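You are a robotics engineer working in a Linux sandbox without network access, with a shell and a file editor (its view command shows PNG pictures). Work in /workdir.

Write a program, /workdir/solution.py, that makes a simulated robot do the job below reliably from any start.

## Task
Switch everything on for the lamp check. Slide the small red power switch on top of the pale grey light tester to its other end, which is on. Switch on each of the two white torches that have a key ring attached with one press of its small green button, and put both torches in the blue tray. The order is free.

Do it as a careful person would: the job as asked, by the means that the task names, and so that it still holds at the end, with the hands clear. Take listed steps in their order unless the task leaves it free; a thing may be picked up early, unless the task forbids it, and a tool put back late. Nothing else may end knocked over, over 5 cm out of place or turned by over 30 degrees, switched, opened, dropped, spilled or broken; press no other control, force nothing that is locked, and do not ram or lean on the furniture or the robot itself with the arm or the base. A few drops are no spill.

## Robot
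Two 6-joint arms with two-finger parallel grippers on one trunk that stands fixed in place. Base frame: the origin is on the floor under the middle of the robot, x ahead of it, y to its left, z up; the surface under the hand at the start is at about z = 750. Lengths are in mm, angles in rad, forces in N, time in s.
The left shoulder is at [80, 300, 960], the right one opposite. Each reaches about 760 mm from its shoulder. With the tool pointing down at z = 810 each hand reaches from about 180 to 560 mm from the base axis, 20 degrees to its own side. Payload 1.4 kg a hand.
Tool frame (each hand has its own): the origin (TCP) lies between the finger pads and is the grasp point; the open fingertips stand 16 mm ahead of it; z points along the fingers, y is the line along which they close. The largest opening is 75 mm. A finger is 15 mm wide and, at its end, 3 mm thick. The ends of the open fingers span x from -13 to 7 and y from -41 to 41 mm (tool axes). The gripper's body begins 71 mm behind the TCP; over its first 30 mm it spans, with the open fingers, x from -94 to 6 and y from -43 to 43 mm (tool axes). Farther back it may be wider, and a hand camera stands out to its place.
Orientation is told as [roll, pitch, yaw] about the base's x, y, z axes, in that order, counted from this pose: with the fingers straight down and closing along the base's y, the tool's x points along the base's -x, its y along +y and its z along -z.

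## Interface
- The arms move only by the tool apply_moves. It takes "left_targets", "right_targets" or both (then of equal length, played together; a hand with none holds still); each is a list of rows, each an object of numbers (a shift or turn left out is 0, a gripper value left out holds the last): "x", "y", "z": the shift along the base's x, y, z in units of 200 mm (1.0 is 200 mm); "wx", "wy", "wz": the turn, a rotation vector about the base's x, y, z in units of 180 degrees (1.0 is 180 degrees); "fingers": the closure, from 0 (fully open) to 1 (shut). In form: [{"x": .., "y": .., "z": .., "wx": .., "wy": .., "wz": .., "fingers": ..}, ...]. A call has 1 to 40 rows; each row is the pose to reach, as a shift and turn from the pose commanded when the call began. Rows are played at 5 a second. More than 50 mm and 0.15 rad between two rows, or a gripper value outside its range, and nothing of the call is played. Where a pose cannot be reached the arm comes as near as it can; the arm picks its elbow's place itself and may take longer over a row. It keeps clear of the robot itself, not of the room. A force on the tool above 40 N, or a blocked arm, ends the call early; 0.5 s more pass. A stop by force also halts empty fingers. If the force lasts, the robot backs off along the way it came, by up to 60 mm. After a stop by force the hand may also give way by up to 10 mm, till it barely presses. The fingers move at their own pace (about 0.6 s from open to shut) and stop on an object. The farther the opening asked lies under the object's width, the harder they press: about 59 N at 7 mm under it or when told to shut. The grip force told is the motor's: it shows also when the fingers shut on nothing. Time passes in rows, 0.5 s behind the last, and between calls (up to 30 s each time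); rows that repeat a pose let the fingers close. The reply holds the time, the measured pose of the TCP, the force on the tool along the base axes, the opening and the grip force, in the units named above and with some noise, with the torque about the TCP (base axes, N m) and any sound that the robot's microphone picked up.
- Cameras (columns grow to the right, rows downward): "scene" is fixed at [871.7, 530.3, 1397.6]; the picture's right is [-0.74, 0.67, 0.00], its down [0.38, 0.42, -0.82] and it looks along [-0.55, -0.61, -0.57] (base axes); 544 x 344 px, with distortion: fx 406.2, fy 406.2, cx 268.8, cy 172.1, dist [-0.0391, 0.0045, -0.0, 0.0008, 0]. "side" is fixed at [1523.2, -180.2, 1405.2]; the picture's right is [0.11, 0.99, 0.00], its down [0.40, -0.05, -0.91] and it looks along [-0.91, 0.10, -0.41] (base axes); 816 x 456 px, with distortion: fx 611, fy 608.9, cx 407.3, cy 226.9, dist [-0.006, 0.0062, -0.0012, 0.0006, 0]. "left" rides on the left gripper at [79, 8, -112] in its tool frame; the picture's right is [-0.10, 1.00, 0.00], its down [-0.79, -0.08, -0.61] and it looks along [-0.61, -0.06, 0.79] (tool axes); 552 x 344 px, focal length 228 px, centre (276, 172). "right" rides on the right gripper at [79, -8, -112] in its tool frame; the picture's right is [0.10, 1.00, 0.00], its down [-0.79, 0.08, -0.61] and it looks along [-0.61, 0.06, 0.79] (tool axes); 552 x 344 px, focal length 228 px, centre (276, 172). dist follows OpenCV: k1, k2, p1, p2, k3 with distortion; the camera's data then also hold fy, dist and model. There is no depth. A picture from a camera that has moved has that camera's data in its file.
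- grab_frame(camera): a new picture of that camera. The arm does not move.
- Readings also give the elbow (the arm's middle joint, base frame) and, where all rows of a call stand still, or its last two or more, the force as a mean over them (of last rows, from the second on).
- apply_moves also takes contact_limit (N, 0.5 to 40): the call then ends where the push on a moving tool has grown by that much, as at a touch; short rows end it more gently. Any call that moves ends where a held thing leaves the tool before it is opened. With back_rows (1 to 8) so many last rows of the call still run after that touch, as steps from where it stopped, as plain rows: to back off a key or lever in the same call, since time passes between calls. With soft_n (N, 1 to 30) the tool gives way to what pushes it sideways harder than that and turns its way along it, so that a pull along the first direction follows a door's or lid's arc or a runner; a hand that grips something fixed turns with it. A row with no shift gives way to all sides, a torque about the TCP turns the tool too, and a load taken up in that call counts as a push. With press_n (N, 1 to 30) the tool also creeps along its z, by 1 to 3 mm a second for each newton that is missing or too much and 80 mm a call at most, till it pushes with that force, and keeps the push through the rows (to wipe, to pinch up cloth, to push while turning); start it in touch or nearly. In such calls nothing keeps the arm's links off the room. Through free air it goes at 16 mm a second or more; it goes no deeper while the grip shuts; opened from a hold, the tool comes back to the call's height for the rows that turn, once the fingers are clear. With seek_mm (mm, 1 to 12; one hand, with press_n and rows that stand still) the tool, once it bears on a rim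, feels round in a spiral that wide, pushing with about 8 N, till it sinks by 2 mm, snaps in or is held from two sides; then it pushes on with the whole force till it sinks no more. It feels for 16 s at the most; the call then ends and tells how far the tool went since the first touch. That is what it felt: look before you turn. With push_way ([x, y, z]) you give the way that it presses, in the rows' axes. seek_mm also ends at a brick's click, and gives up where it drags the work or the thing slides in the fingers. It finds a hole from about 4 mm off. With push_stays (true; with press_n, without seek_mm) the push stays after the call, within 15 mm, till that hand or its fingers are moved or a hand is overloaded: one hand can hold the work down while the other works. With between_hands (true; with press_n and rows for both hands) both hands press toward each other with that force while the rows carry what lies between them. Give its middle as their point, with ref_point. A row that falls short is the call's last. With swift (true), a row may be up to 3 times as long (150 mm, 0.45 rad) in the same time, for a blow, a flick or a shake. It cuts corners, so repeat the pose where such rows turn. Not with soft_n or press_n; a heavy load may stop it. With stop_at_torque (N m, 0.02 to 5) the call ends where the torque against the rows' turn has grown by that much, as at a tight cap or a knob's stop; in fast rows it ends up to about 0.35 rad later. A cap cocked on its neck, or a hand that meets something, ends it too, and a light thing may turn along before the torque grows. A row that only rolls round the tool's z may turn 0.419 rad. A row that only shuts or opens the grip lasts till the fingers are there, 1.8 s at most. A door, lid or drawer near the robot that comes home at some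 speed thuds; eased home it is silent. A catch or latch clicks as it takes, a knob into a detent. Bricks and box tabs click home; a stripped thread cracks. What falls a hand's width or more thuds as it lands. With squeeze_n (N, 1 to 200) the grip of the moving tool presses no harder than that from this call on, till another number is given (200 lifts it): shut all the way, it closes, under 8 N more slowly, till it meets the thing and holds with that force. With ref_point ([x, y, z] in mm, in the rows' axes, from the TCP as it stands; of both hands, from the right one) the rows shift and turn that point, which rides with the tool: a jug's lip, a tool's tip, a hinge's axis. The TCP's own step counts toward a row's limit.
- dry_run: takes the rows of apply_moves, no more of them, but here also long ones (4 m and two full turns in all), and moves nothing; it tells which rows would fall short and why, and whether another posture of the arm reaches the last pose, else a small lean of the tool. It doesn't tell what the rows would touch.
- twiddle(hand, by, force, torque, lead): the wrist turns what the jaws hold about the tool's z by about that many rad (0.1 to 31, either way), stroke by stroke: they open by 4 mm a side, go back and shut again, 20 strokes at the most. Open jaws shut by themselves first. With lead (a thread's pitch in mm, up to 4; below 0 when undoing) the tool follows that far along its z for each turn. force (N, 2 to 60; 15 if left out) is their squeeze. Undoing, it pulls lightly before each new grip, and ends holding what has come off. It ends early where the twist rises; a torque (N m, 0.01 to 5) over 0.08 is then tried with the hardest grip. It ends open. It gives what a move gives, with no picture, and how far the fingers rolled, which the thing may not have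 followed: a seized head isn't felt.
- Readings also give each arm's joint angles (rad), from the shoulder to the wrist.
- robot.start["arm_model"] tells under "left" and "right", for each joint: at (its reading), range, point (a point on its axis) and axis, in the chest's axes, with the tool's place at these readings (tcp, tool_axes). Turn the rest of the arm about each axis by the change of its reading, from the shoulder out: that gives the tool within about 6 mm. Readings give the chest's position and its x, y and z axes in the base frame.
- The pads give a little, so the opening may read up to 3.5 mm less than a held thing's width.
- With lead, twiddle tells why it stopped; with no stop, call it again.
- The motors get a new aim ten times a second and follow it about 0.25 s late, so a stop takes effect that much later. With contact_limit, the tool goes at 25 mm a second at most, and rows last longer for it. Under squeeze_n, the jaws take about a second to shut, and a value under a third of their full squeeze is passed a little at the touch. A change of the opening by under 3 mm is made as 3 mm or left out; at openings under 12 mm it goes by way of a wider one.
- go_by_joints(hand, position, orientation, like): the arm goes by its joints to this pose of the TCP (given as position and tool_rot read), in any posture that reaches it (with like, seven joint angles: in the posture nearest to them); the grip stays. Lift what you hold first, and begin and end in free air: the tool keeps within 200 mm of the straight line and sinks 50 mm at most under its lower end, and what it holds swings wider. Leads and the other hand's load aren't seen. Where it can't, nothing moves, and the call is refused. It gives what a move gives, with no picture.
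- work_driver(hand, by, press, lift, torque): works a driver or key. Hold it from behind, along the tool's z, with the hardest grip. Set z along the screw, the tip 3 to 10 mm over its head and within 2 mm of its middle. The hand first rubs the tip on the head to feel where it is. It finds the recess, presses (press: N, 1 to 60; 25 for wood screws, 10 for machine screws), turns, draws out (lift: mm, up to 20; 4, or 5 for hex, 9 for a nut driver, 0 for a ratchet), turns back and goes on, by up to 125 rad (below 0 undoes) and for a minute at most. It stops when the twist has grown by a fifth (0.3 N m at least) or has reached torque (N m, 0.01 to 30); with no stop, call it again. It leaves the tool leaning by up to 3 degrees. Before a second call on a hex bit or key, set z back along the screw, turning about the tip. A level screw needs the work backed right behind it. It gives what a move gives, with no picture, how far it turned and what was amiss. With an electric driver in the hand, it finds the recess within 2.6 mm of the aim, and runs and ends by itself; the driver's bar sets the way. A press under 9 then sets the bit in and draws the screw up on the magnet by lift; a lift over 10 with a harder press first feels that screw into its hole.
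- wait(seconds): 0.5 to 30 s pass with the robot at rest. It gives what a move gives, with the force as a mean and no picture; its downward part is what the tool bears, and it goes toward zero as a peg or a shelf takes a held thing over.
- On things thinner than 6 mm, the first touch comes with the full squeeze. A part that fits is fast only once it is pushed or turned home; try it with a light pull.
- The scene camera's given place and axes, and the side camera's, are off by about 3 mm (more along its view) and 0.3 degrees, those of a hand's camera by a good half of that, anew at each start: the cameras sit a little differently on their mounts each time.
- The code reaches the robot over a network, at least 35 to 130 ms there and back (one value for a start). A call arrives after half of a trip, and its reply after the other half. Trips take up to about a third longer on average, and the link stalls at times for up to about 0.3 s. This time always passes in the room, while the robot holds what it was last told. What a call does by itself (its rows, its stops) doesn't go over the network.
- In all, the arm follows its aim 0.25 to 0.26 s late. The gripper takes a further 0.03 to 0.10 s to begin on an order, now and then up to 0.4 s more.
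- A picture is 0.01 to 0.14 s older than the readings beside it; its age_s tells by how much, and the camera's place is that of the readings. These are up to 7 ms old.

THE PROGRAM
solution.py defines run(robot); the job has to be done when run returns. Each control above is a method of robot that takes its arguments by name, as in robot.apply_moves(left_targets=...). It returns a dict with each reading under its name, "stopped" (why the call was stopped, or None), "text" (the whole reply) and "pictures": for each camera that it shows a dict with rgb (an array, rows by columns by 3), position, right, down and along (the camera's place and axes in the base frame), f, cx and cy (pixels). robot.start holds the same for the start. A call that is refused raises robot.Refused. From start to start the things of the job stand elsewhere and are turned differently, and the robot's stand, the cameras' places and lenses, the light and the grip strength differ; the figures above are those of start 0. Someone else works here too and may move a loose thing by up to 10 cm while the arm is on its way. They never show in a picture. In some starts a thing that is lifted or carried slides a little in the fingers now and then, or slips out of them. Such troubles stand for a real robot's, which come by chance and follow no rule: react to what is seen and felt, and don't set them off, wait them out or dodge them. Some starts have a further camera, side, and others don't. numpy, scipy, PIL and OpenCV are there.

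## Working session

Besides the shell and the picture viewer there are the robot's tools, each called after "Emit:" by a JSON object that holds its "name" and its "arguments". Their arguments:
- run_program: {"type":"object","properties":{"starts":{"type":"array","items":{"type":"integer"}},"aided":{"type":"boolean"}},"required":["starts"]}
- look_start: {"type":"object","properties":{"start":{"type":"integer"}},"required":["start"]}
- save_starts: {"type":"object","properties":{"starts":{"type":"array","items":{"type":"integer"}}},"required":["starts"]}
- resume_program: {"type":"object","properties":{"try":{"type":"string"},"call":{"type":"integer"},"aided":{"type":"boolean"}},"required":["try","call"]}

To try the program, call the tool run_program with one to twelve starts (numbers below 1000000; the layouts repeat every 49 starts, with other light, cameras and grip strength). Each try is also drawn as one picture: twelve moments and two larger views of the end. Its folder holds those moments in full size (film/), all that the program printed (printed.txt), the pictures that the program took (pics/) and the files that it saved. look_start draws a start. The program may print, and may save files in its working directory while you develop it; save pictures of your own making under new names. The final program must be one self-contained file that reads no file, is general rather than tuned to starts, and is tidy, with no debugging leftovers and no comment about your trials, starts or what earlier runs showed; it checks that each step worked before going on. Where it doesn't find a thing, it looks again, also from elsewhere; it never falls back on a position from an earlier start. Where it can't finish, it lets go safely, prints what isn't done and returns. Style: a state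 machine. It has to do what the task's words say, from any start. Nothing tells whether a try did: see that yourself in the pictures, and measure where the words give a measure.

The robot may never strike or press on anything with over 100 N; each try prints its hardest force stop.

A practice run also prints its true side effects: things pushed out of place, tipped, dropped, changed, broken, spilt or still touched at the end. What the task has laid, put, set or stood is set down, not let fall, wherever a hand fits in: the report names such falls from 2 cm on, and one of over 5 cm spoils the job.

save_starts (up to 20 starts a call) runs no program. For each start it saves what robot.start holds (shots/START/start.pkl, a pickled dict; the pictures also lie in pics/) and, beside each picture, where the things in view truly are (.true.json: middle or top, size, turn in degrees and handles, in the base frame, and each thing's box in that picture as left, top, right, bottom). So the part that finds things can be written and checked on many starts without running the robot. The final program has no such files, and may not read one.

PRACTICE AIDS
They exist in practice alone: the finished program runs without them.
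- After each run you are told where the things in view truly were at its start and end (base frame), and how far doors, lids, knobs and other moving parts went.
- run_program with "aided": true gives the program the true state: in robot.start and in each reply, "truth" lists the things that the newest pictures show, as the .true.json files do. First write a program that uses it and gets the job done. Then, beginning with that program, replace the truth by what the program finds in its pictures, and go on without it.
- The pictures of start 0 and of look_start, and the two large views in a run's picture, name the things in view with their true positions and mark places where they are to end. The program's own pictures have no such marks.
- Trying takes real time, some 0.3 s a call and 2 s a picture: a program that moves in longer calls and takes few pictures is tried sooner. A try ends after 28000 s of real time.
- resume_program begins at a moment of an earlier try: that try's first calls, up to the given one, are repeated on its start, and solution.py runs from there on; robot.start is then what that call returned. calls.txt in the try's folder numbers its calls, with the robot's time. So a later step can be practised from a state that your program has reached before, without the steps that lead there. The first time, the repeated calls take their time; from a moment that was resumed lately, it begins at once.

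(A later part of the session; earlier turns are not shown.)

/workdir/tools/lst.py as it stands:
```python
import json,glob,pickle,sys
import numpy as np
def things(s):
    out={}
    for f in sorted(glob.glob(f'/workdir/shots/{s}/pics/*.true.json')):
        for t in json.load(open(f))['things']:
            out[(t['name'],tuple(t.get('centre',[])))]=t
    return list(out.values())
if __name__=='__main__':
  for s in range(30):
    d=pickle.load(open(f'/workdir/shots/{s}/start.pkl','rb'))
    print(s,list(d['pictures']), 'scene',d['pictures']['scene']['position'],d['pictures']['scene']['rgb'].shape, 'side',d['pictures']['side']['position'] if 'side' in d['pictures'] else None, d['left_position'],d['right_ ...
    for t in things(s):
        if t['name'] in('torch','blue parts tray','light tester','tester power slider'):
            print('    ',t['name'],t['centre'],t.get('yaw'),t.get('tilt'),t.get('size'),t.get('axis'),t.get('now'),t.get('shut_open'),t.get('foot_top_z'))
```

```bash
cd /workdir; mkdir -p v; cat > tools/mont.py <<'E'
import pickle,sys,cv2,numpy as np
def mont(ims,cols):
    h=max(i.shape[0] for i in ims); w=max(i.shape[1] for i in ims)
    rows=(len(ims)+cols-1)//cols
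    M=np.zeros((rows*h,cols*w,3),np.uint8)
    for k,i in enumerate(ims):
        M[k//cols*h:k//cols*h+i.shape[0],k%cols*w:k%cols*w+i.shape[1]]=i
    return M
def save(n,im): cv2.imwrite(n,im[:,:,::-1])
def lab(i,t):
    i=np.ascontiguousarray(i).copy(); cv2.putText(i,str(t),(3,16),0,0.55,(0,0,0),3);cv2.putText(i,str(t),(3,16),0,0.55,(255,255,0),1); return i
def load(s): return pickle.load(open(f'/workdir/shots/{s}/start.pkl','rb'))
if __name__=='__main__':
    cam=sys.argv[1]; ss=[int(x) for x in sys.argv[3:]]
    save(sys.argv[2],mont([lab(load(s)['pictures'][cam]['rgb'],s) for s in ss],3 if cam!='side' else 2))
E
python3 tools/mont.py scene v/a.png 0 1 2 3 4 5 6 7 8 9 10 11;python3 tools/mont.py left v/b.png 0 1 2 3 4 5 6 7 8 9 10 27; python3 tools/mont.py side v/c.png 2 4 10 11 14 27
```

```text
(no output)
```

View /workdir/v/a.png

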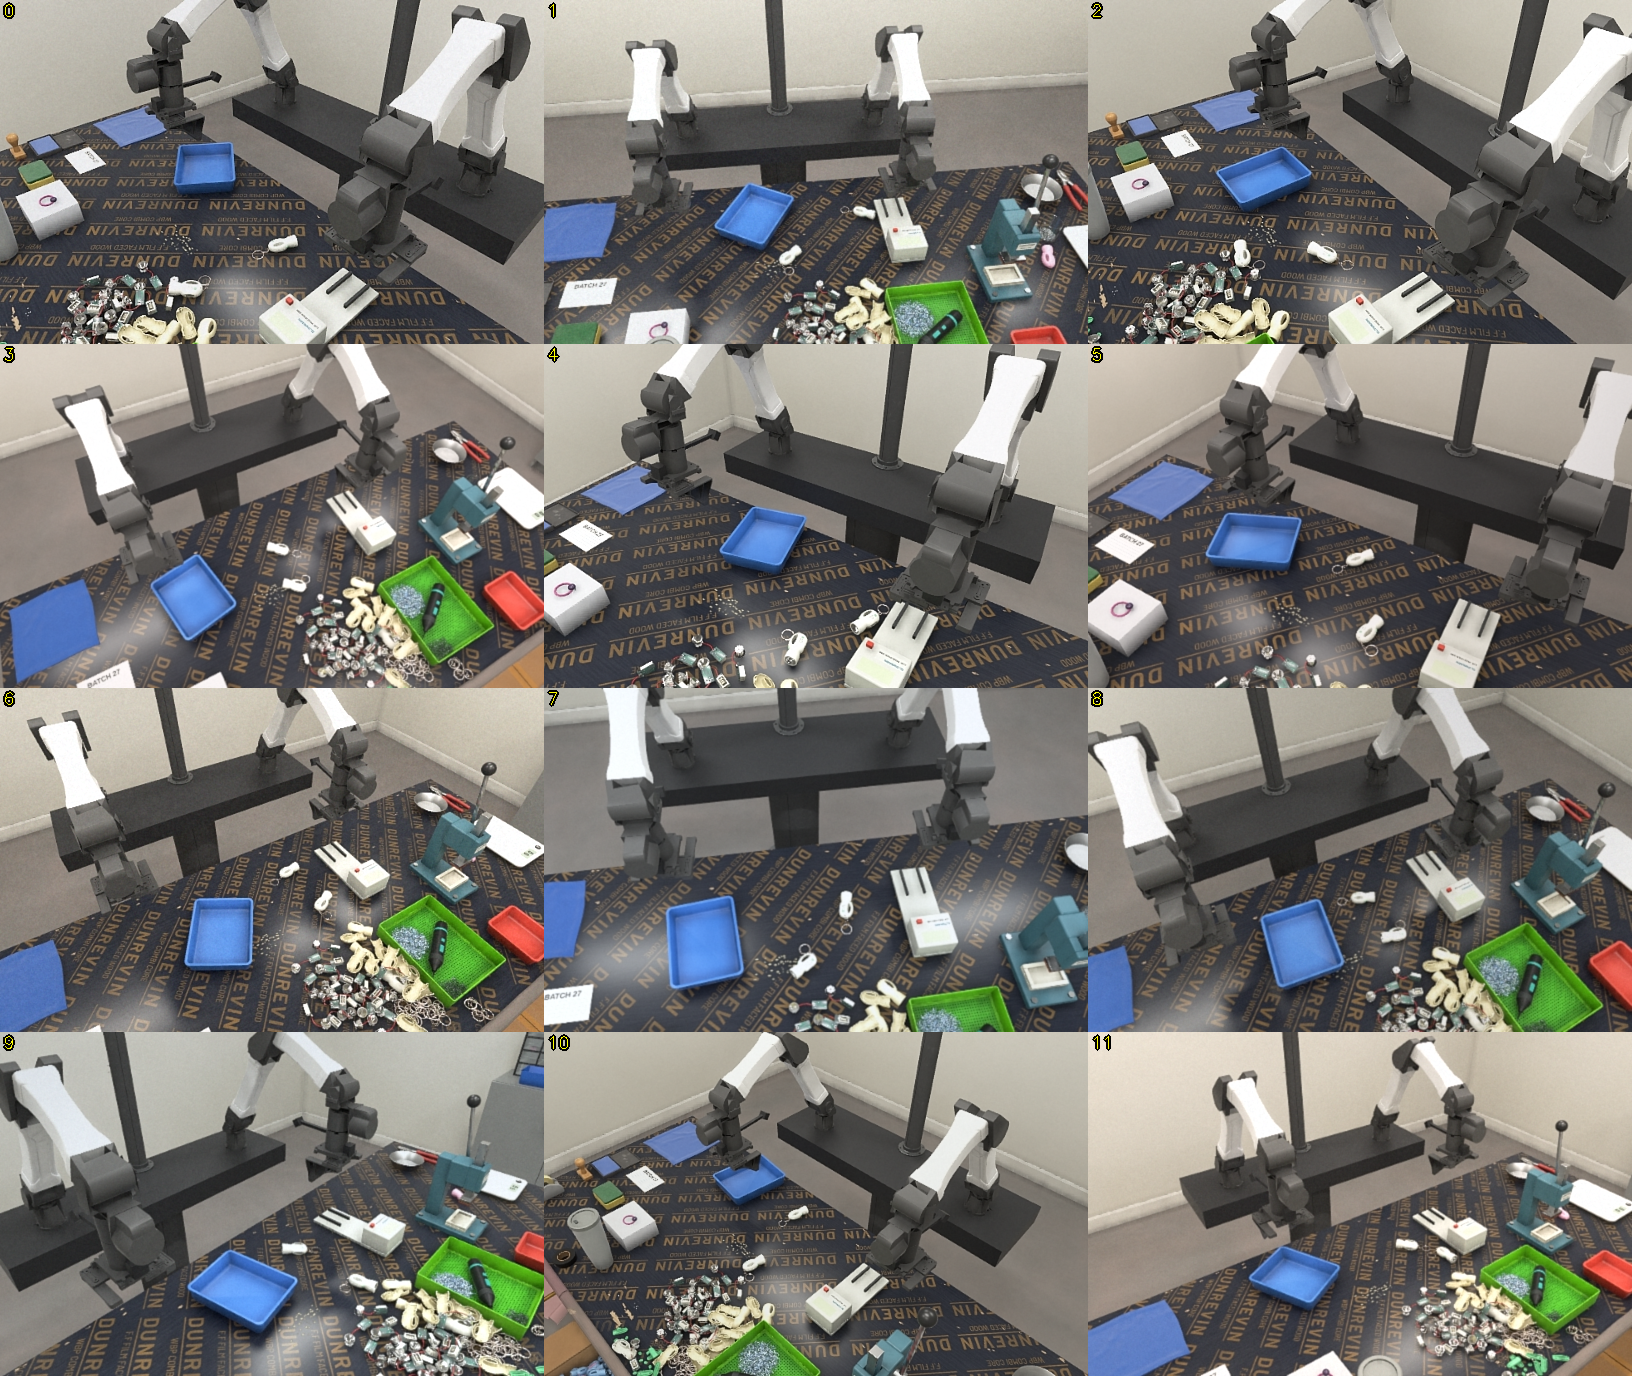

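View /workdir/v/b.png

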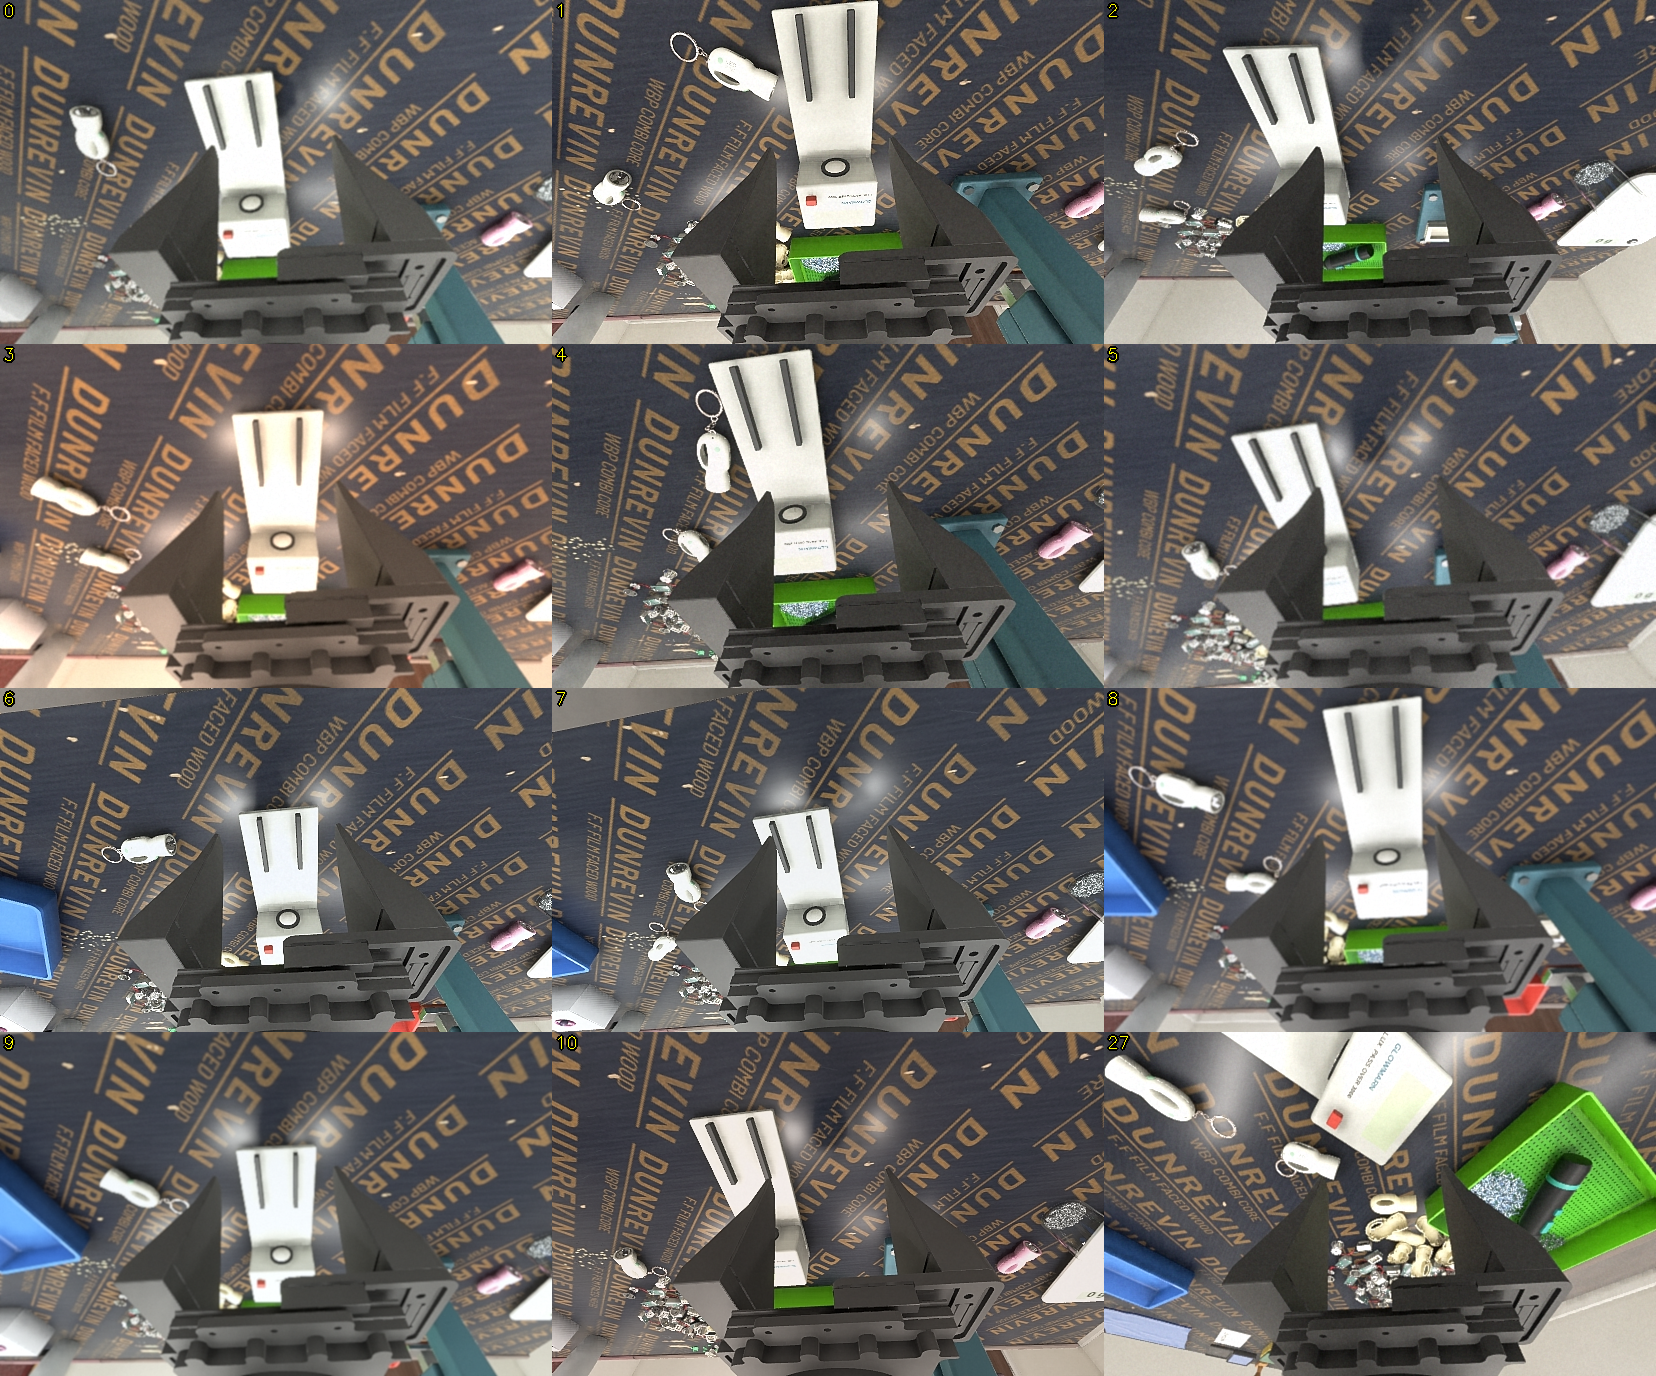

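View /workdir/v/c.png

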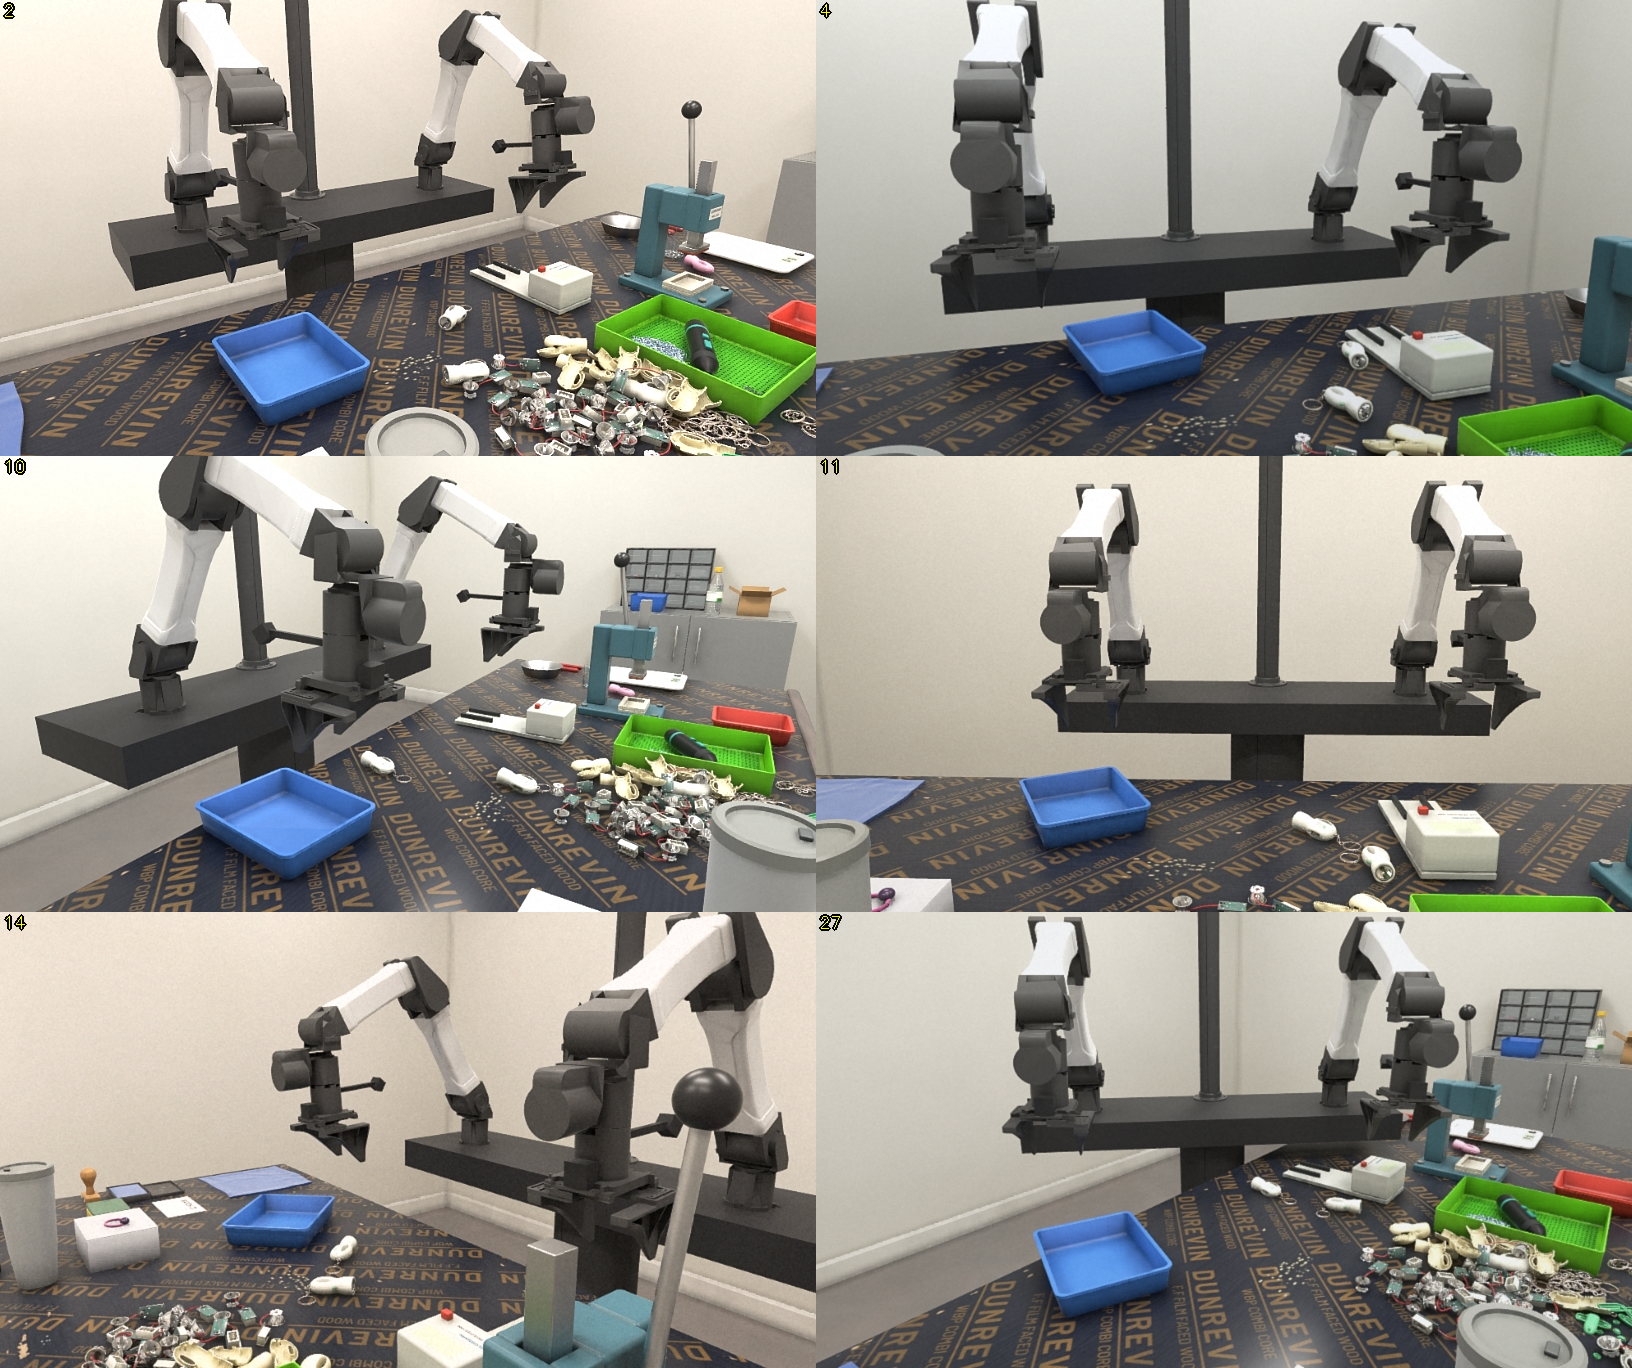

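```bash
cd /workdir; cat > tools/crop.py <<'E'
import sys,json,cv2,numpy as np
sys.path.insert(0,'/workdir/tools')
from mont import *
ims=[]
for s in range(30):
    d=load(s)
    for c in ('left','right','side'):
        for t in json.load(open(f'/workdir/shots/{s}/pics/000_{c}.true.json'))['things']:
            if t['name']=='torch' and 'box' in t:
                l,tp,r,b=t['box']
                if max(r-l,b-tp)<58: continue
                cx,cy=(l+r)//2,(tp+b)//2
                im=cv2.getRectSubPix(d['pictures'][c]['rgb'],(110,110),(cx,cy))
                ims.append(lab(cv2.resize(im,None,fx=3,fy=3,interpolation=cv2.INTER_CUBIC),f"{s} {c} yaw{t['yaw']}"))
print(len(ims))
save('/workdir/v/a.png',mont(ims[:20],5))
E
python3 tools/crop.py
```

```text
53
```

View /workdir/v/a.png

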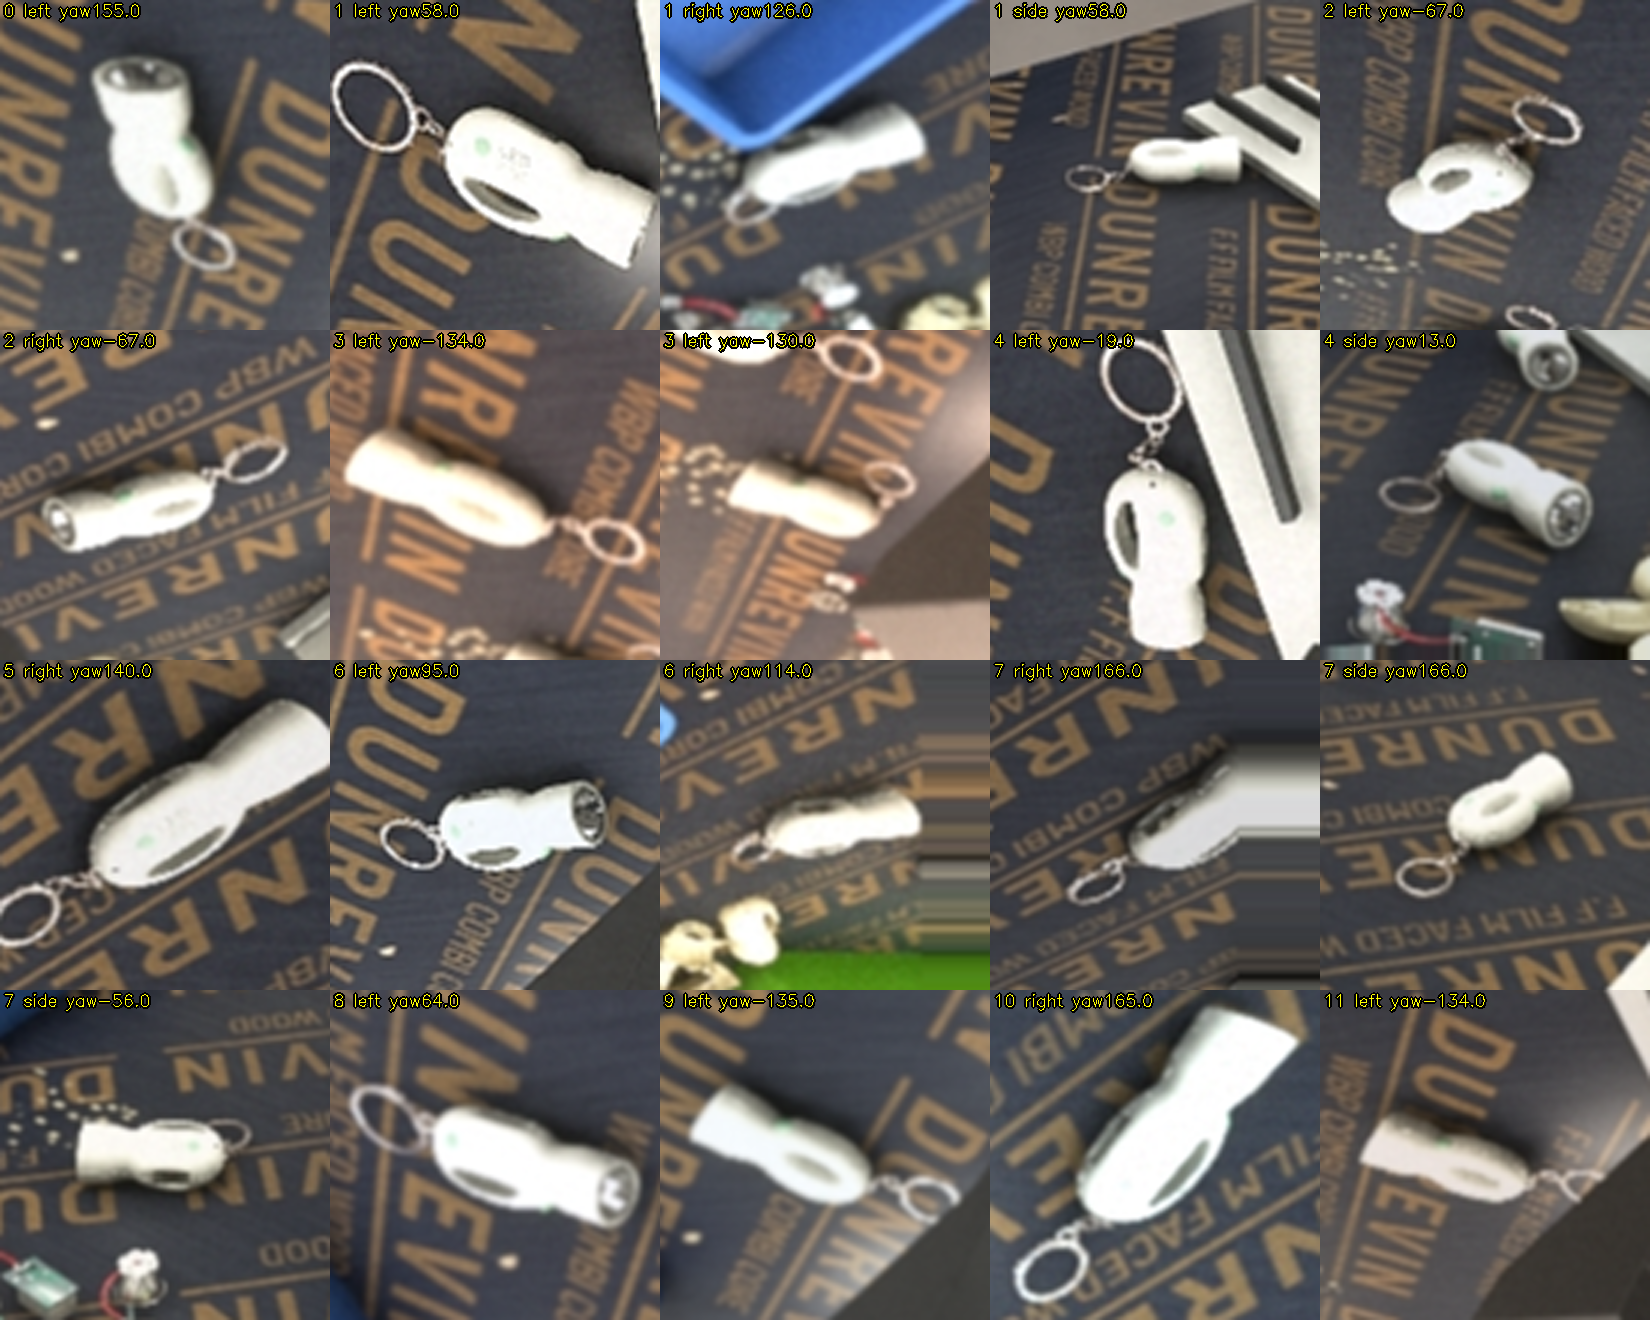

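```bash
cd /workdir; python3 - <<'E'
import sys
sys.path.insert(0,'tools')
from lst import *
import collections
c=collections.Counter()
ex={}
for s in range(30):
    for t in things(s):
        c[t['name']]+=1; ex[t['name']]=t
for k in c: print(k,c[k],ex[k])
print()
for s in (0,1,27):
  print(s)
  for t in things(s): print('  ',t['name'],t['centre'],t.get('size'),t.get('yaw'))
E
```

```text
tester power slider 30 {'name': 'tester power slider', 'centre': [597.0, 171.0, 817.0], 'handles': [[597.0, 171.0, 818.0]], 'moves': 'slides', 'axis': [1.0, 0.0, 0.0], 'now': 0.0, 'shut_open': [0.0, 10.0], 'box': [503, 328, 511, 336]}
torch 69 {'name': 'torch', 'centre': [690.0, 570.0, 762.0], 'size': [63.0, 26.0, 32.0], 'yaw': 159.0, 'tilt': 101, 'foot_top_z': [745.0, 779.0], 'box': [780, 404, 811, 438]}
blue parts tray 30 {'name': 'blue parts tray', 'centre': [467.0, -291.0, 770.0], 'size': [150.0, 190.0, 40.0], 'yaw': 1.0, 'tilt': 0, 'foot_top_z': [750.0, 790.0], 'box': [229, 288, 346, 334]}
light tester 30 {'name': 'light tester', 'centre': [540.0, 200.0, 781.0], 'size': [90.0, 230.0, 62.0], 'yaw': -90.0, 'tilt': 0, 'foot_top_z': [750.0, 812.0], 'box': [491, 325, 556, 388]}
press ram 29 {'name': 'press ram', 'centre': [740.0, 420.0, 910.0], 'moves': 'slides', 'axis': [0.0, 0.0, -1.0], 'now': -0.0, 'shut_open': [0.0, 52.0], 'box': [660, 241, 711, 376]}
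mating upper half 59 {'name': 'mating upper half', 'centre': [720.0, 88.0, 757.0], 'size': [63.0, 32.0, 13.0], 'yaw': 41.0, 'tilt': 0, 'foot_top_z': [750.0, 763.0], 'box': [424, 383, 447, 404]}
press lever 25 {'name': 'press lever', 'centre': [689.0, 462.0, 1002.0], 'handles': [[674.0, 464.0, 1090.0]], 'moves': 'turns', 'axis': [0.0, 1.0, 0.0], 'pivot': [704.0, 460.0, 920.0], 'now': -0.0, 'shut_open': [0.0, 100.0], 'box': [715, 164, 744, 317]}
index card 24 {'name': 'index card', 'centre': [660.0, -620.0, 751.0], 'size': [127.0, 76.0, 2.0], 'yaw': 90.0, 'tilt': 0, 'foot_top_z': [750.0, 752.0], 'box': [105, 328, 130, 335]}
lower shell 28 {'name': 'lower shell', 'centre': [685.0, 49.0, 757.0], 'size': [63.0, 32.0, 15.0], 'yaw': 71.0, 'tilt': 24, 'foot_top_z': [743.0, 771.0], 'box': [542, 352, 586, 368]}
hair tie 26 {'name': 'hair tie', 'centre': [817.0, -412.0, 811.0], 'size': [45.0, 39.0, 13.0], 'yaw': 90.0, 'tilt': 0, 'foot_top_z': [804.0, 817.0], 'box': [105, 340, 133, 353]}
microfibre cloth 19 {'name': 'microfibre cloth', 'centre': [448.0, -713.0, 753.0], 'corners': [[345.0, -615.0, 753.0], [350.0, -819.0, 754.0], [556.0, -815.0, 753.0], [551.0, -611.0, 753.0]], 'top_z': 754.0, 'own_corners': [[556.0, -815.0, 753.0], [551.0, -611.0, 753.0], [345.0, -615.0, 753.0], [350.0, -819.0, 754.0]], 'lies_open': 1.0, 'box': [100, 283, 191, 318]}
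tuck box lid 25 {'name': 'tuck box lid', 'centre': [770.0, -420.0, 804.0], 'handles': [[819.0, -420.0, 804.0]], 'moves': 'turns', 'axis': [0.0, -1.0, 0.0], 'pivot': [714.0, -420.0, 804.0], 'now': -0.0, 'shut_open': [0.0, 150.0]}
tuck box 19 {'name': 'tuck box', 'centre': [767.0, -320.0, 777.0], 'size': [125.0, 105.0, 54.0], 'yaw': 90.0, 'tilt': 0, 'foot_top_z': [750.0, 803.0]}
light module 38 {'name': 'light module', 'centre': [770.0, -109.0, 755.0], 'size': [30.0, 16.0, 11.0], 'yaw': -80.0, 'tilt': 180, 'foot_top_z': [750.0, 761.0], 'box': [283, 384, 317, 402]}
screw jar 15 {'name': 'screw jar', 'centre': [610.0, 610.0, 780.0], 'size': [54.0, 54.0, 60.0], 'yaw': 90.0, 'tilt': 0, 'foot_top_z': [750.0, 810.0], 'box': [786, 362, 828, 416]}
steel parts dish 9 {'name': 'steel parts dish', 'centre': [450.0, 670.0, 767.0], 'size': [120.0, 117.0, 33.0], 'yaw': 90.0, 'tilt': 0, 'foot_top_z': [750.0, 783.0], 'box': [776, 338, 828, 380]}
torch button 2 {'name': 'torch button', 'centre': [377.0, 19.0, 764.0], 'handles': [[377.0, 21.0, 765.0]], 'moves': 'slides', 'axis': [-0.32, -0.93, -0.16], 'now': -0.0, 'shut_open': [0.0, 1.0]}
screwdriver direction slider 1 {'name': 'screwdriver direction slider', 'centre': [529.0, 485.0, 787.0], 'handles': [[530.0, 486.0, 789.0]], 'moves': 'slides', 'axis': [-0.98, 0.21, 0.0], 'now': 0.0, 'shut_open': [0.0, 7.0]}
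cordless screwdriver 1 {'name': 'cordless screwdriver', 'centre': [539.0, 478.0, 770.0], 'size': [34.0, 34.0, 147.0], 'yaw': -102.0, 'tilt': 90, 'foot_top_z': [750.0, 791.0], 'box': [680, 282, 730, 325]}
screwdriver run key 1 {'name': 'screwdriver run key', 'centre': [555.0, 479.0, 787.0], 'handles': [[555.0, 480.0, 788.0]], 'moves': 'slides', 'axis': [-0.06, -0.25, -0.97], 'now': -0.0, 'shut_open': [0.0, 2.0], 'box': [710, 299, 720, 306]}

0
   tester power slider [547.0, 221.0, 817.0] None None
   torch [423.0, 75.0, 762.0] [63.0, 26.0, 32.0] 155.0
   blue parts tray [383.0, -273.0, 770.0] [150.0, 190.0, 40.0] 144.0
   torch [645.0, 36.0, 762.0] [63.0, 26.0, 32.0] -44.0
   light tester [490.0, 250.0, 781.0] [90.0, 230.0, 62.0] -90.0
   press ram [690.0, 470.0, 910.0] None None
   mating upper half [670.0, 138.0, 757.0] [63.0, 32.0, 13.0] 41.0
   press lever [639.0, 512.0, 1002.0] None None
   index card [610.0, -570.0, 751.0] [127.0, 76.0, 2.0] 90.0
   lower shell [685.0, 99.0, 757.0] [63.0, 32.0, 15.0] 71.0
   hair tie [767.0, -362.0, 811.0] [45.0, 39.0, 13.0] 90.0
   microfibre cloth [398.0, -663.0, 753.0] None None
   tuck box lid [770.0, -370.0, 804.0] None None
   tuck box [767.0, -370.0, 777.0] [125.0, 105.0, 54.0] 90.0
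   light module [685.0, 39.0, 757.0] [30.0, 16.0, 11.0] -131.0
   mating upper half [749.0, 135.0, 755.0] [63.0, 32.0, 13.0] 161.0
1
   tester power slider [497.0, 271.0, 817.0] None None
   torch [374.0, 215.0, 762.0] [63.0, 26.0, 32.0] 58.0
   blue parts tray [361.0, -96.0, 770.0] [150.0, 190.0, 40.0] -120.0
   torch [508.0, -9.0, 762.0] [63.0, 26.0, 32.0] 126.0
   light tester [440.0, 300.0, 781.0] [90.0, 230.0, 62.0] -90.0
   mating upper half [620.0, 188.0, 757.0] [63.0, 32.0, 13.0] 41.0
   index card [560.0, -520.0, 751.0] [127.0, 76.0, 2.0] 90.0
   lower shell [635.0, 149.0, 757.0] [63.0, 32.0, 15.0] 71.0
   hair tie [717.0, -312.0, 811.0] [45.0, 39.0, 13.0] 90.0
   press ram [640.0, 520.0, 910.0] None None
   tuck box lid [720.0, -320.0, 804.0] None None
   tuck box [717.0, -320.0, 777.0] [125.0, 105.0, 54.0] 90.0
   light module [634.0, 89.0, 757.0] [30.0, 16.0, 11.0] -131.0
   microfibre cloth [348.0, -613.0, 753.0] None None
   press lever [589.0, 562.0, 1002.0] None None
   mating upper half [680.0, 143.0, 757.0] [63.0, 32.0, 13.0] -166.0
27
   tester power slider [372.0, 260.0, 817.0] None None
   torch [337.0, 80.0, 762.0] [63.0, 26.0, 32.0] -146.0
   blue parts tray [588.0, -218.0, 770.0] [150.0, 190.0, 40.0] -68.0
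   torch [433.0, 201.0, 762.0] [63.0, 26.0, 32.0] 59.0
   light tester [311.0, 240.0, 781.0] [90.0, 230.0, 62.0] -45.0
   mating upper half [518.0, 288.0, 757.0] [63.0, 32.0, 13.0] 86.0
   lower shell [556.0, 271.0, 757.0] [63.0, 32.0, 15.0] 116.0
   mating upper half [576.0, 342.0, 755.0] [63.0, 32.0, 13.0] -154.0
   mating upper half [592.0, 299.0, 757.0] [63.0, 32.0, 13.0] -121.0
   mating upper half [606.0, 363.0, 775.0] [63.0, 32.0, 13.0] 164.0
   light module [598.0, 228.0, 757.0] [30.0, 16.0, 11.0] -86.0
   screwdriver direction slider [529.0, 485.0, 787.0] None None
   cordless screwdriver [539.0, 478.0, 770.0] [34.0, 34.0, 147.0] -102.0
   mating upper half [621.0, 286.0, 759.0] [63.0, 32.0, 13.0] 157.0
   press ram [297.0, 537.0, 910.0] None None
   screwdriver run key [555.0, 479.0, 787.0] None None
```

Emit:
{"name": "look_start", "arguments": {"start": 1}}

```text
time: 0.0
left_position: [397.3, 299.0, 885.5]
left_tool_rot: [0.0, -0.002, -0.009]
left_ft_force: [0.4, 0.0, 0.5]
left_ft_torque: [0.0, -0.02, 0.0]
left_width: 74.9
left_finger_force: 0.1
left_joint angles: [0.003, 0.466, 0.0, 1.627, 1.047, 1.571, -0.005]
left_elbow: [198.1, 300.1, 1196.0]
right_position: [398.4, -300.5, 884.7]
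right_tool_rot: [0.007, -0.005, 0.0]
right_ft_force: [-1.0, -0.6, 0.7]
right_ft_torque: [0.04, -0.03, 0.01]
right_width: 74.9
right_finger_force: 0.0
right_joint angles: [-0.005, 0.466, 0.0, 1.628, 1.042, 1.564, -0.003]
right_elbow: [199.0, -301.1, 1196.0]
chest position: [0.1, -0.1, 960.1]
chest axes: [[1.0, 0.0, 0.0], [0.0, 1.0, 0.0], [0.0, 0.0, 1.0]]
pictures: runs/003_start1/pics/000_scene.png, runs/003_start1/pics/000_right.png, runs/003_start1/pics/000_left.png, runs/003_start1/pics/000_side.png
```

```bash
cd /workdir; python3 - <<'E'
import sys
sys.path.insert(0,'tools')
from lst import *
for s in range(30):
    T=things(s)
    if any(t['name']=='torch button' for t in T):
        for t in T:
            if t['name'].startswith('torch'): print(s,t)
E
ls runs runs/*
```

```text
4 {'name': 'torch', 'centre': [412.0, 174.0, 762.0], 'size': [63.0, 26.0, 32.0], 'yaw': -19.0, 'tilt': 100, 'foot_top_z': [745.0, 779.0], 'box': [520, 341, 552, 370]}
4 {'name': 'torch button', 'centre': [549.0, 84.0, 764.0], 'handles': [[550.0, 83.0, 765.0]], 'moves': 'slides', 'axis': [-0.77, 0.62, -0.16], 'now': -0.0, 'shut_open': [0.0, 1.0], 'box': [523, 402, 529, 406]}
4 {'name': 'torch', 'centre': [540.0, 93.0, 762.0], 'size': [63.0, 26.0, 32.0], 'yaw': 13.0, 'tilt': 100, 'foot_top_z': [745.0, 779.0], 'box': [486, 386, 557, 422]}
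26 {'name': 'torch button', 'centre': [377.0, 19.0, 764.0], 'handles': [[377.0, 21.0, 765.0]], 'moves': 'slides', 'axis': [-0.32, -0.93, -0.16], 'now': -0.0, 'shut_open': [0.0, 1.0]}
26 {'name': 'torch', 'centre': [372.0, 8.0, 762.0], 'size': [63.0, 26.0, 32.0], 'yaw': 123.0, 'tilt': 100, 'foot_top_z': [745.0, 779.0], 'box': [375, 313, 418, 337]}
26 {'name': 'torch', 'centre': [507.0, 48.0, 762.0], 'size': [63.0, 26.0, 32.0], 'yaw': 58.0, 'tilt': 100, 'foot_top_z': [745.0, 779.0], 'box': [404, 337, 451, 356]}
runs:
003_start1

runs/003_start1:
pics
```

```bash
cd /workdir; mkdir -p dev; cat > dev/base.py <<'E'
import math, pickle, time
import numpy as np, cv2
from scipy.spatial.transform import Rotation as Rot
R0=np.diag([-1.,1,-1])
def rotm(rpy): return Rot.from_euler('xyz',rpy).as_matrix()@R0
def Rz(a): return Rot.from_euler('z',a).as_matrix()
def Ry(a): return Rot.from_euler('y',a).as_matrix()
def Rx(a): return Rot.from_euler('x',a).as_matrix()
class Bot:
    def __init__(s,robot):
        s.r=robot; s.last=robot.start; s.log=[('start',{},robot.start)]; s.truth=robot.start.get('truth')
    def call(s,name,**k):
        t=time.time()
        o=getattr(s.r,name)(**k); s.log.append((name,k,o))
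        if 'left_position' in o: s.last=o
        if o.get('truth'): s.truth=o['truth']
        return o
    def pose(s,h): return np.array(s.last[h+'_position'],float),rotm(s.last[h+'_tool_rot'])
    def rel(s,h,d=(0,0,0),w=(0,0,0),fingers=None,step=30,astep=0.12,hold=0,**k):
        d=np.array(d,float); w=np.array(w,float)
        n=max(1,int(math.ceil(max(np.linalg.norm(d)/step,np.linalg.norm(w)/astep))))
        rows=[]
        for i in list(range(1,n+1))+[n]*hold:
            a=d*i/n/200; b=w*i/n/math.pi
            r=dict(x=a[0],y=a[1],z=a[2],wx=b[0],wy=b[1],wz=b[2])
            r={q:float(v) for q,v in r.items()}
            if fingers is not None: r['fingers']=float(fingers)
            rows.append(r)
        return s.call('apply_moves',**{h+'_targets':rows},**k)
    def go(s,h,p,R,n=1,**k):
        for i in range(n):
            p0,Ra=s.pose(h)
            o=s.rel(h,np.array(p)-p0,Rot.from_matrix(R@Ra.T).as_rotvec(),**k)
            p1,Rb=s.pose(h)
            print(h,'go',np.round(p,1),'err',np.round(p1-p,1),np.round(np.degrees(Rot.from_matrix(Rb@R.T).as_rotvec()),2),'F',o[h+'_ft_force'],'w',o[h+'_width'],o['stopped'],list(o.get('pictures',{})),o['time'])
        return o
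    def grab(s,c): return s.call('grab_frame',camera=c)
    def dump(s): pickle.dump(s.log,open('log.pkl','wb'))
E
cat > dev/e1.py <<'E'
def run(robot):
    b=Bot(robot)
    try:
        T=[t for t in b.truth if t['name']=='torch']
        t=min(T,key=lambda t:t['centre'][0])
        c=np.array(t['centre']); yaw=math.radians(t['yaw'])
        h='right'
        print(t)
        first=True
        for dy,z in ((0,860),(0,815),(-math.pi/2,815),(-math.pi/2,795),(-math.pi,815)):
            a=(yaw+dy+math.pi)%(2*math.pi)-math.pi
            if a>2.2: continue
            R=Rz(a)@R0
            o=b.go(h,[c[0],c[1],z],R,n=2)
            if first: print(o['text'], o.keys()); first=False
            o=b.grab(h)
        print(o['text'],o.keys())
        print(o['truth'])
    finally:
        b.dump()
E
cat dev/base.py dev/e1.py > solution.py
```

```text
(no output)
```

Emit:
{"name": "run_program", "arguments": {"starts": [5], "aided": true}}

```text
start 5: the program ran to its end; ended at 9 s after 9 calls; force stops 0; side effects: none; picture: runs/004_start5/film.png
truly, at the start (base frame, mm): tester power slider middle [547.0, 171.0, 817.0], slid to 0.0 (shut 0.0, open 10.0); torch middle [376.0, -88.0, 762.0], turned 140.0 degrees; blue parts tray middle [456.0, -327.0, 770.0], turned 23.0 degrees; torch middle [541.0, 25.0, 762.0], turned 167.0 degrees; light tester middle [490.0, 200.0, 781.0], turned -90.0 degrees; press lever middle [639.0, 462.0, 1002.0], turned to -0.0 degrees (shut 0.0, open 100.0); press ram middle [690.0, 420.0, 910.0], slid to -0.0 (shut 0.0, open 52.0); screw jar middle [560.0, 610.0, 780.0], turned 90.0 degrees; mating upper half middle [670.0, 88.0, 757.0], turned 41.0 degrees; torch middle [640.0, 570.0, 762.0], turned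 159.0 degrees; hair tie middle [767.0, -412.0, 811.0], turned 90.0 degrees; light module middle [681.0, -70.0, 755.0], turned -96.0 degrees; steel parts dish middle [400.0, 670.0, 767.0], turned 90.0 degrees; light module middle [720.0, -109.0, 755.0], turned -80.0 degrees; tuck box lid middle [770.0, -420.0, 804.0], turned to -0.0 degrees (shut 0.0, open 150.0); lower shell middle [685.0, 49.0, 757.0], turned 71.0 degrees
truly, at the end (base frame, mm): tester power slider middle [547.0, 171.0, 817.0], slid to 0.0 (shut 0.0, open 10.0); torch middle [376.0, -88.0, 762.0], turned 140.0 degrees; blue parts tray middle [456.0, -327.0, 770.0], turned 23.0 degrees; torch middle [541.0, 25.0, 762.0], turned 167.0 degrees; light tester middle [490.0, 200.0, 781.0], turned -90.0 degrees; light module middle [681.0, -70.0, 755.0], turned -96.0 degrees; press lever middle [639.0, 462.0, 1002.0], turned to -0.0 degrees (shut 0.0, open 100.0); press ram middle [690.0, 420.0, 910.0], slid to -0.0 (shut 0.0, open 52.0); light module middle [684.0, -11.0, 757.0], turned -131.0 degrees; lower shell middle [685.0, 49.0, 757.0], turned 71.0 degrees; light module middle [720.0, -109.0, 755.0], turned -80.0 degrees; mating upper half middle [670.0, 88.0, 757.0], turned 41.0 degrees; light module middle [723.0, -55.0, 757.0], turned 59.0 degrees; light module middle [716.0, -27.0, 757.0], turned -106.0 degrees; screw jar middle [560.0, 610.0, 780.0], turned 90.0 degrees; torch middle [640.0, 570.0, 762.0], turned 159.0 degrees
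truly, parts that move: tester power slider slides from 0 (shut) to 10 (open) mm: 0 at the start, 0 to 0 on the way, 0 at the end; press lever turns from 0 (shut) to 100 (open) degrees: -0 at the start, -0 to -0 on the way, -0 at the end; press ram slides from 0 (shut) to 52 (open) mm: -0 at the start, -0 to -0 on the way, -0 at the end; tuck box lid turns from 0 (shut) to 150 (open) degrees: -0 at the start, -0 to -0 on the way, -0 at the end
01  0.16  0.01] F [1.7, 1.7, -2.0] w 75.0 None [] 8.8
taken dict_keys(['stopped', 'text', 'taken', 'truth', 'pictures'])
[{'name': 'tester power slider', 'centre': [547.0, 171.0, 817.0], 'handles': [[547.0, 171.0, 818.0]], 'moves': 'slides', 'axis': [1.0, 0.0, 0.0], 'now': 0.0, 'shut_open': [0.0, 10.0]}, {'name': 'torch', 'centre': [376.0, -88.0, 762.0], 'size': [63.0, 26.0, 32.0], 'yaw': 140.0, 'tilt': 100, 'foot_top_z': [745.0, 779.0]}, {'name': 'blue parts tray', 'centre': [456.0, -327.0, 770.0], 'size': [150.0, 190.0, 40.0], 'yaw': 23.0, 'tilt': 0, 'foot_top_z': [750.0, 790.0]}, {'name': 'torch', 'centre': [541.0, 25.0, 762.0], 'size': [63.0, 26.0, 32.0], 'yaw': 167.0, 'tilt': 100, 'foot_top_z': [745.0, 779.0]}, {'name': 'light tester', 'centre': [490.0, 200.0, 781.0], 'size': [90.0, 230.0, 62.0], 'yaw': -90.0, 'tilt': 0, 'foot_top_z': [750.0, 812.0]}, {'name': 'light module', 'centre': [681.0, -70.0, 755.0], 'size': [30.0, 16.0, 11.0], 'yaw': -96.0, 'tilt': 180, 'foot_top_z': [750.0, 761.0]}, {'name': 'press lever', 'centre': [639.0, 462.0, 1002.0], 'handles': [[624.0, 464.0, 1090.0]], 'moves': 'turns', 'axis': [0.0, 1.0, 0.0], 'pivot': [654.0, 460.0, 920.0], 'now': -0.0, 'shut_open': [0.0, 100.0]}, {'name': 'press ram', 'centre': [690.0, 420.0, 910.0], 'moves': 'slides', 'axis': [0.0, 0.0, -1.0], 'now': -0.0, 'shut_open': [0.0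, 52.0]}, {'name': 'light module', 'centre': [684.0, -11.0, 757.0], 'size': [30.0, 16.0, 11.0], 'yaw': -131.0, 'tilt': 102, 'foot_top_z': [748.0, 766.0]}, {'name': 'lower shell', 'centre': [685.0, 49.0, 757.0], 'size': [63.0, 32.0, 15.0], 'yaw': 71.0, 'tilt': 24, 'foot_top_z': [743.0, 771.0]}, {'name': 'light module', 'centre': [720.0, -109.0, 755.0], 'size': [30.0, 16.0, 11.0], 'yaw': -80.0, 'tilt': 180, 'foot_top_z': [750.0, 761.0]}, {'name': 'mating upper half', 'centre': [670.0, 88.0, 757.0], 'size': [63.0, 32.0, 13.0], 'yaw': 41.0, 'tilt': 0, 'foot_top_z': [750.0, 763.0]}, {'name': 'light module', 'centre': [723.0, -55.0, 757.0], 'size': [30.0, 16.0, 11.0], 'yaw': 59.0, 'tilt': 166, 'foot_top_z': [748.0, 766.0]}, {'name': 'light module', 'centre': [716.0, -27.0, 757.0], 'size': [30.0, 16.0, 11.0], 'yaw': -106.0, 'tilt': 6, 'foot_top_z': [750.0, 764.0]}, {'name': 'screw jar', 'centre': [560.0, 610.0, 780.0], 'size': [54.0, 54.0, 60.0], 'yaw': 90.0, 'tilt': 0, 'foot_top_z': [750.0, 810.0]}, {'name': 'torch', 'centre': [640.0, 570.0, 762.0], 'size': [63.0, 26.0, 32.0], 'yaw': 159.0, 'tilt': 101, 'foot_top_z': [745.0, 779.0]}]
```

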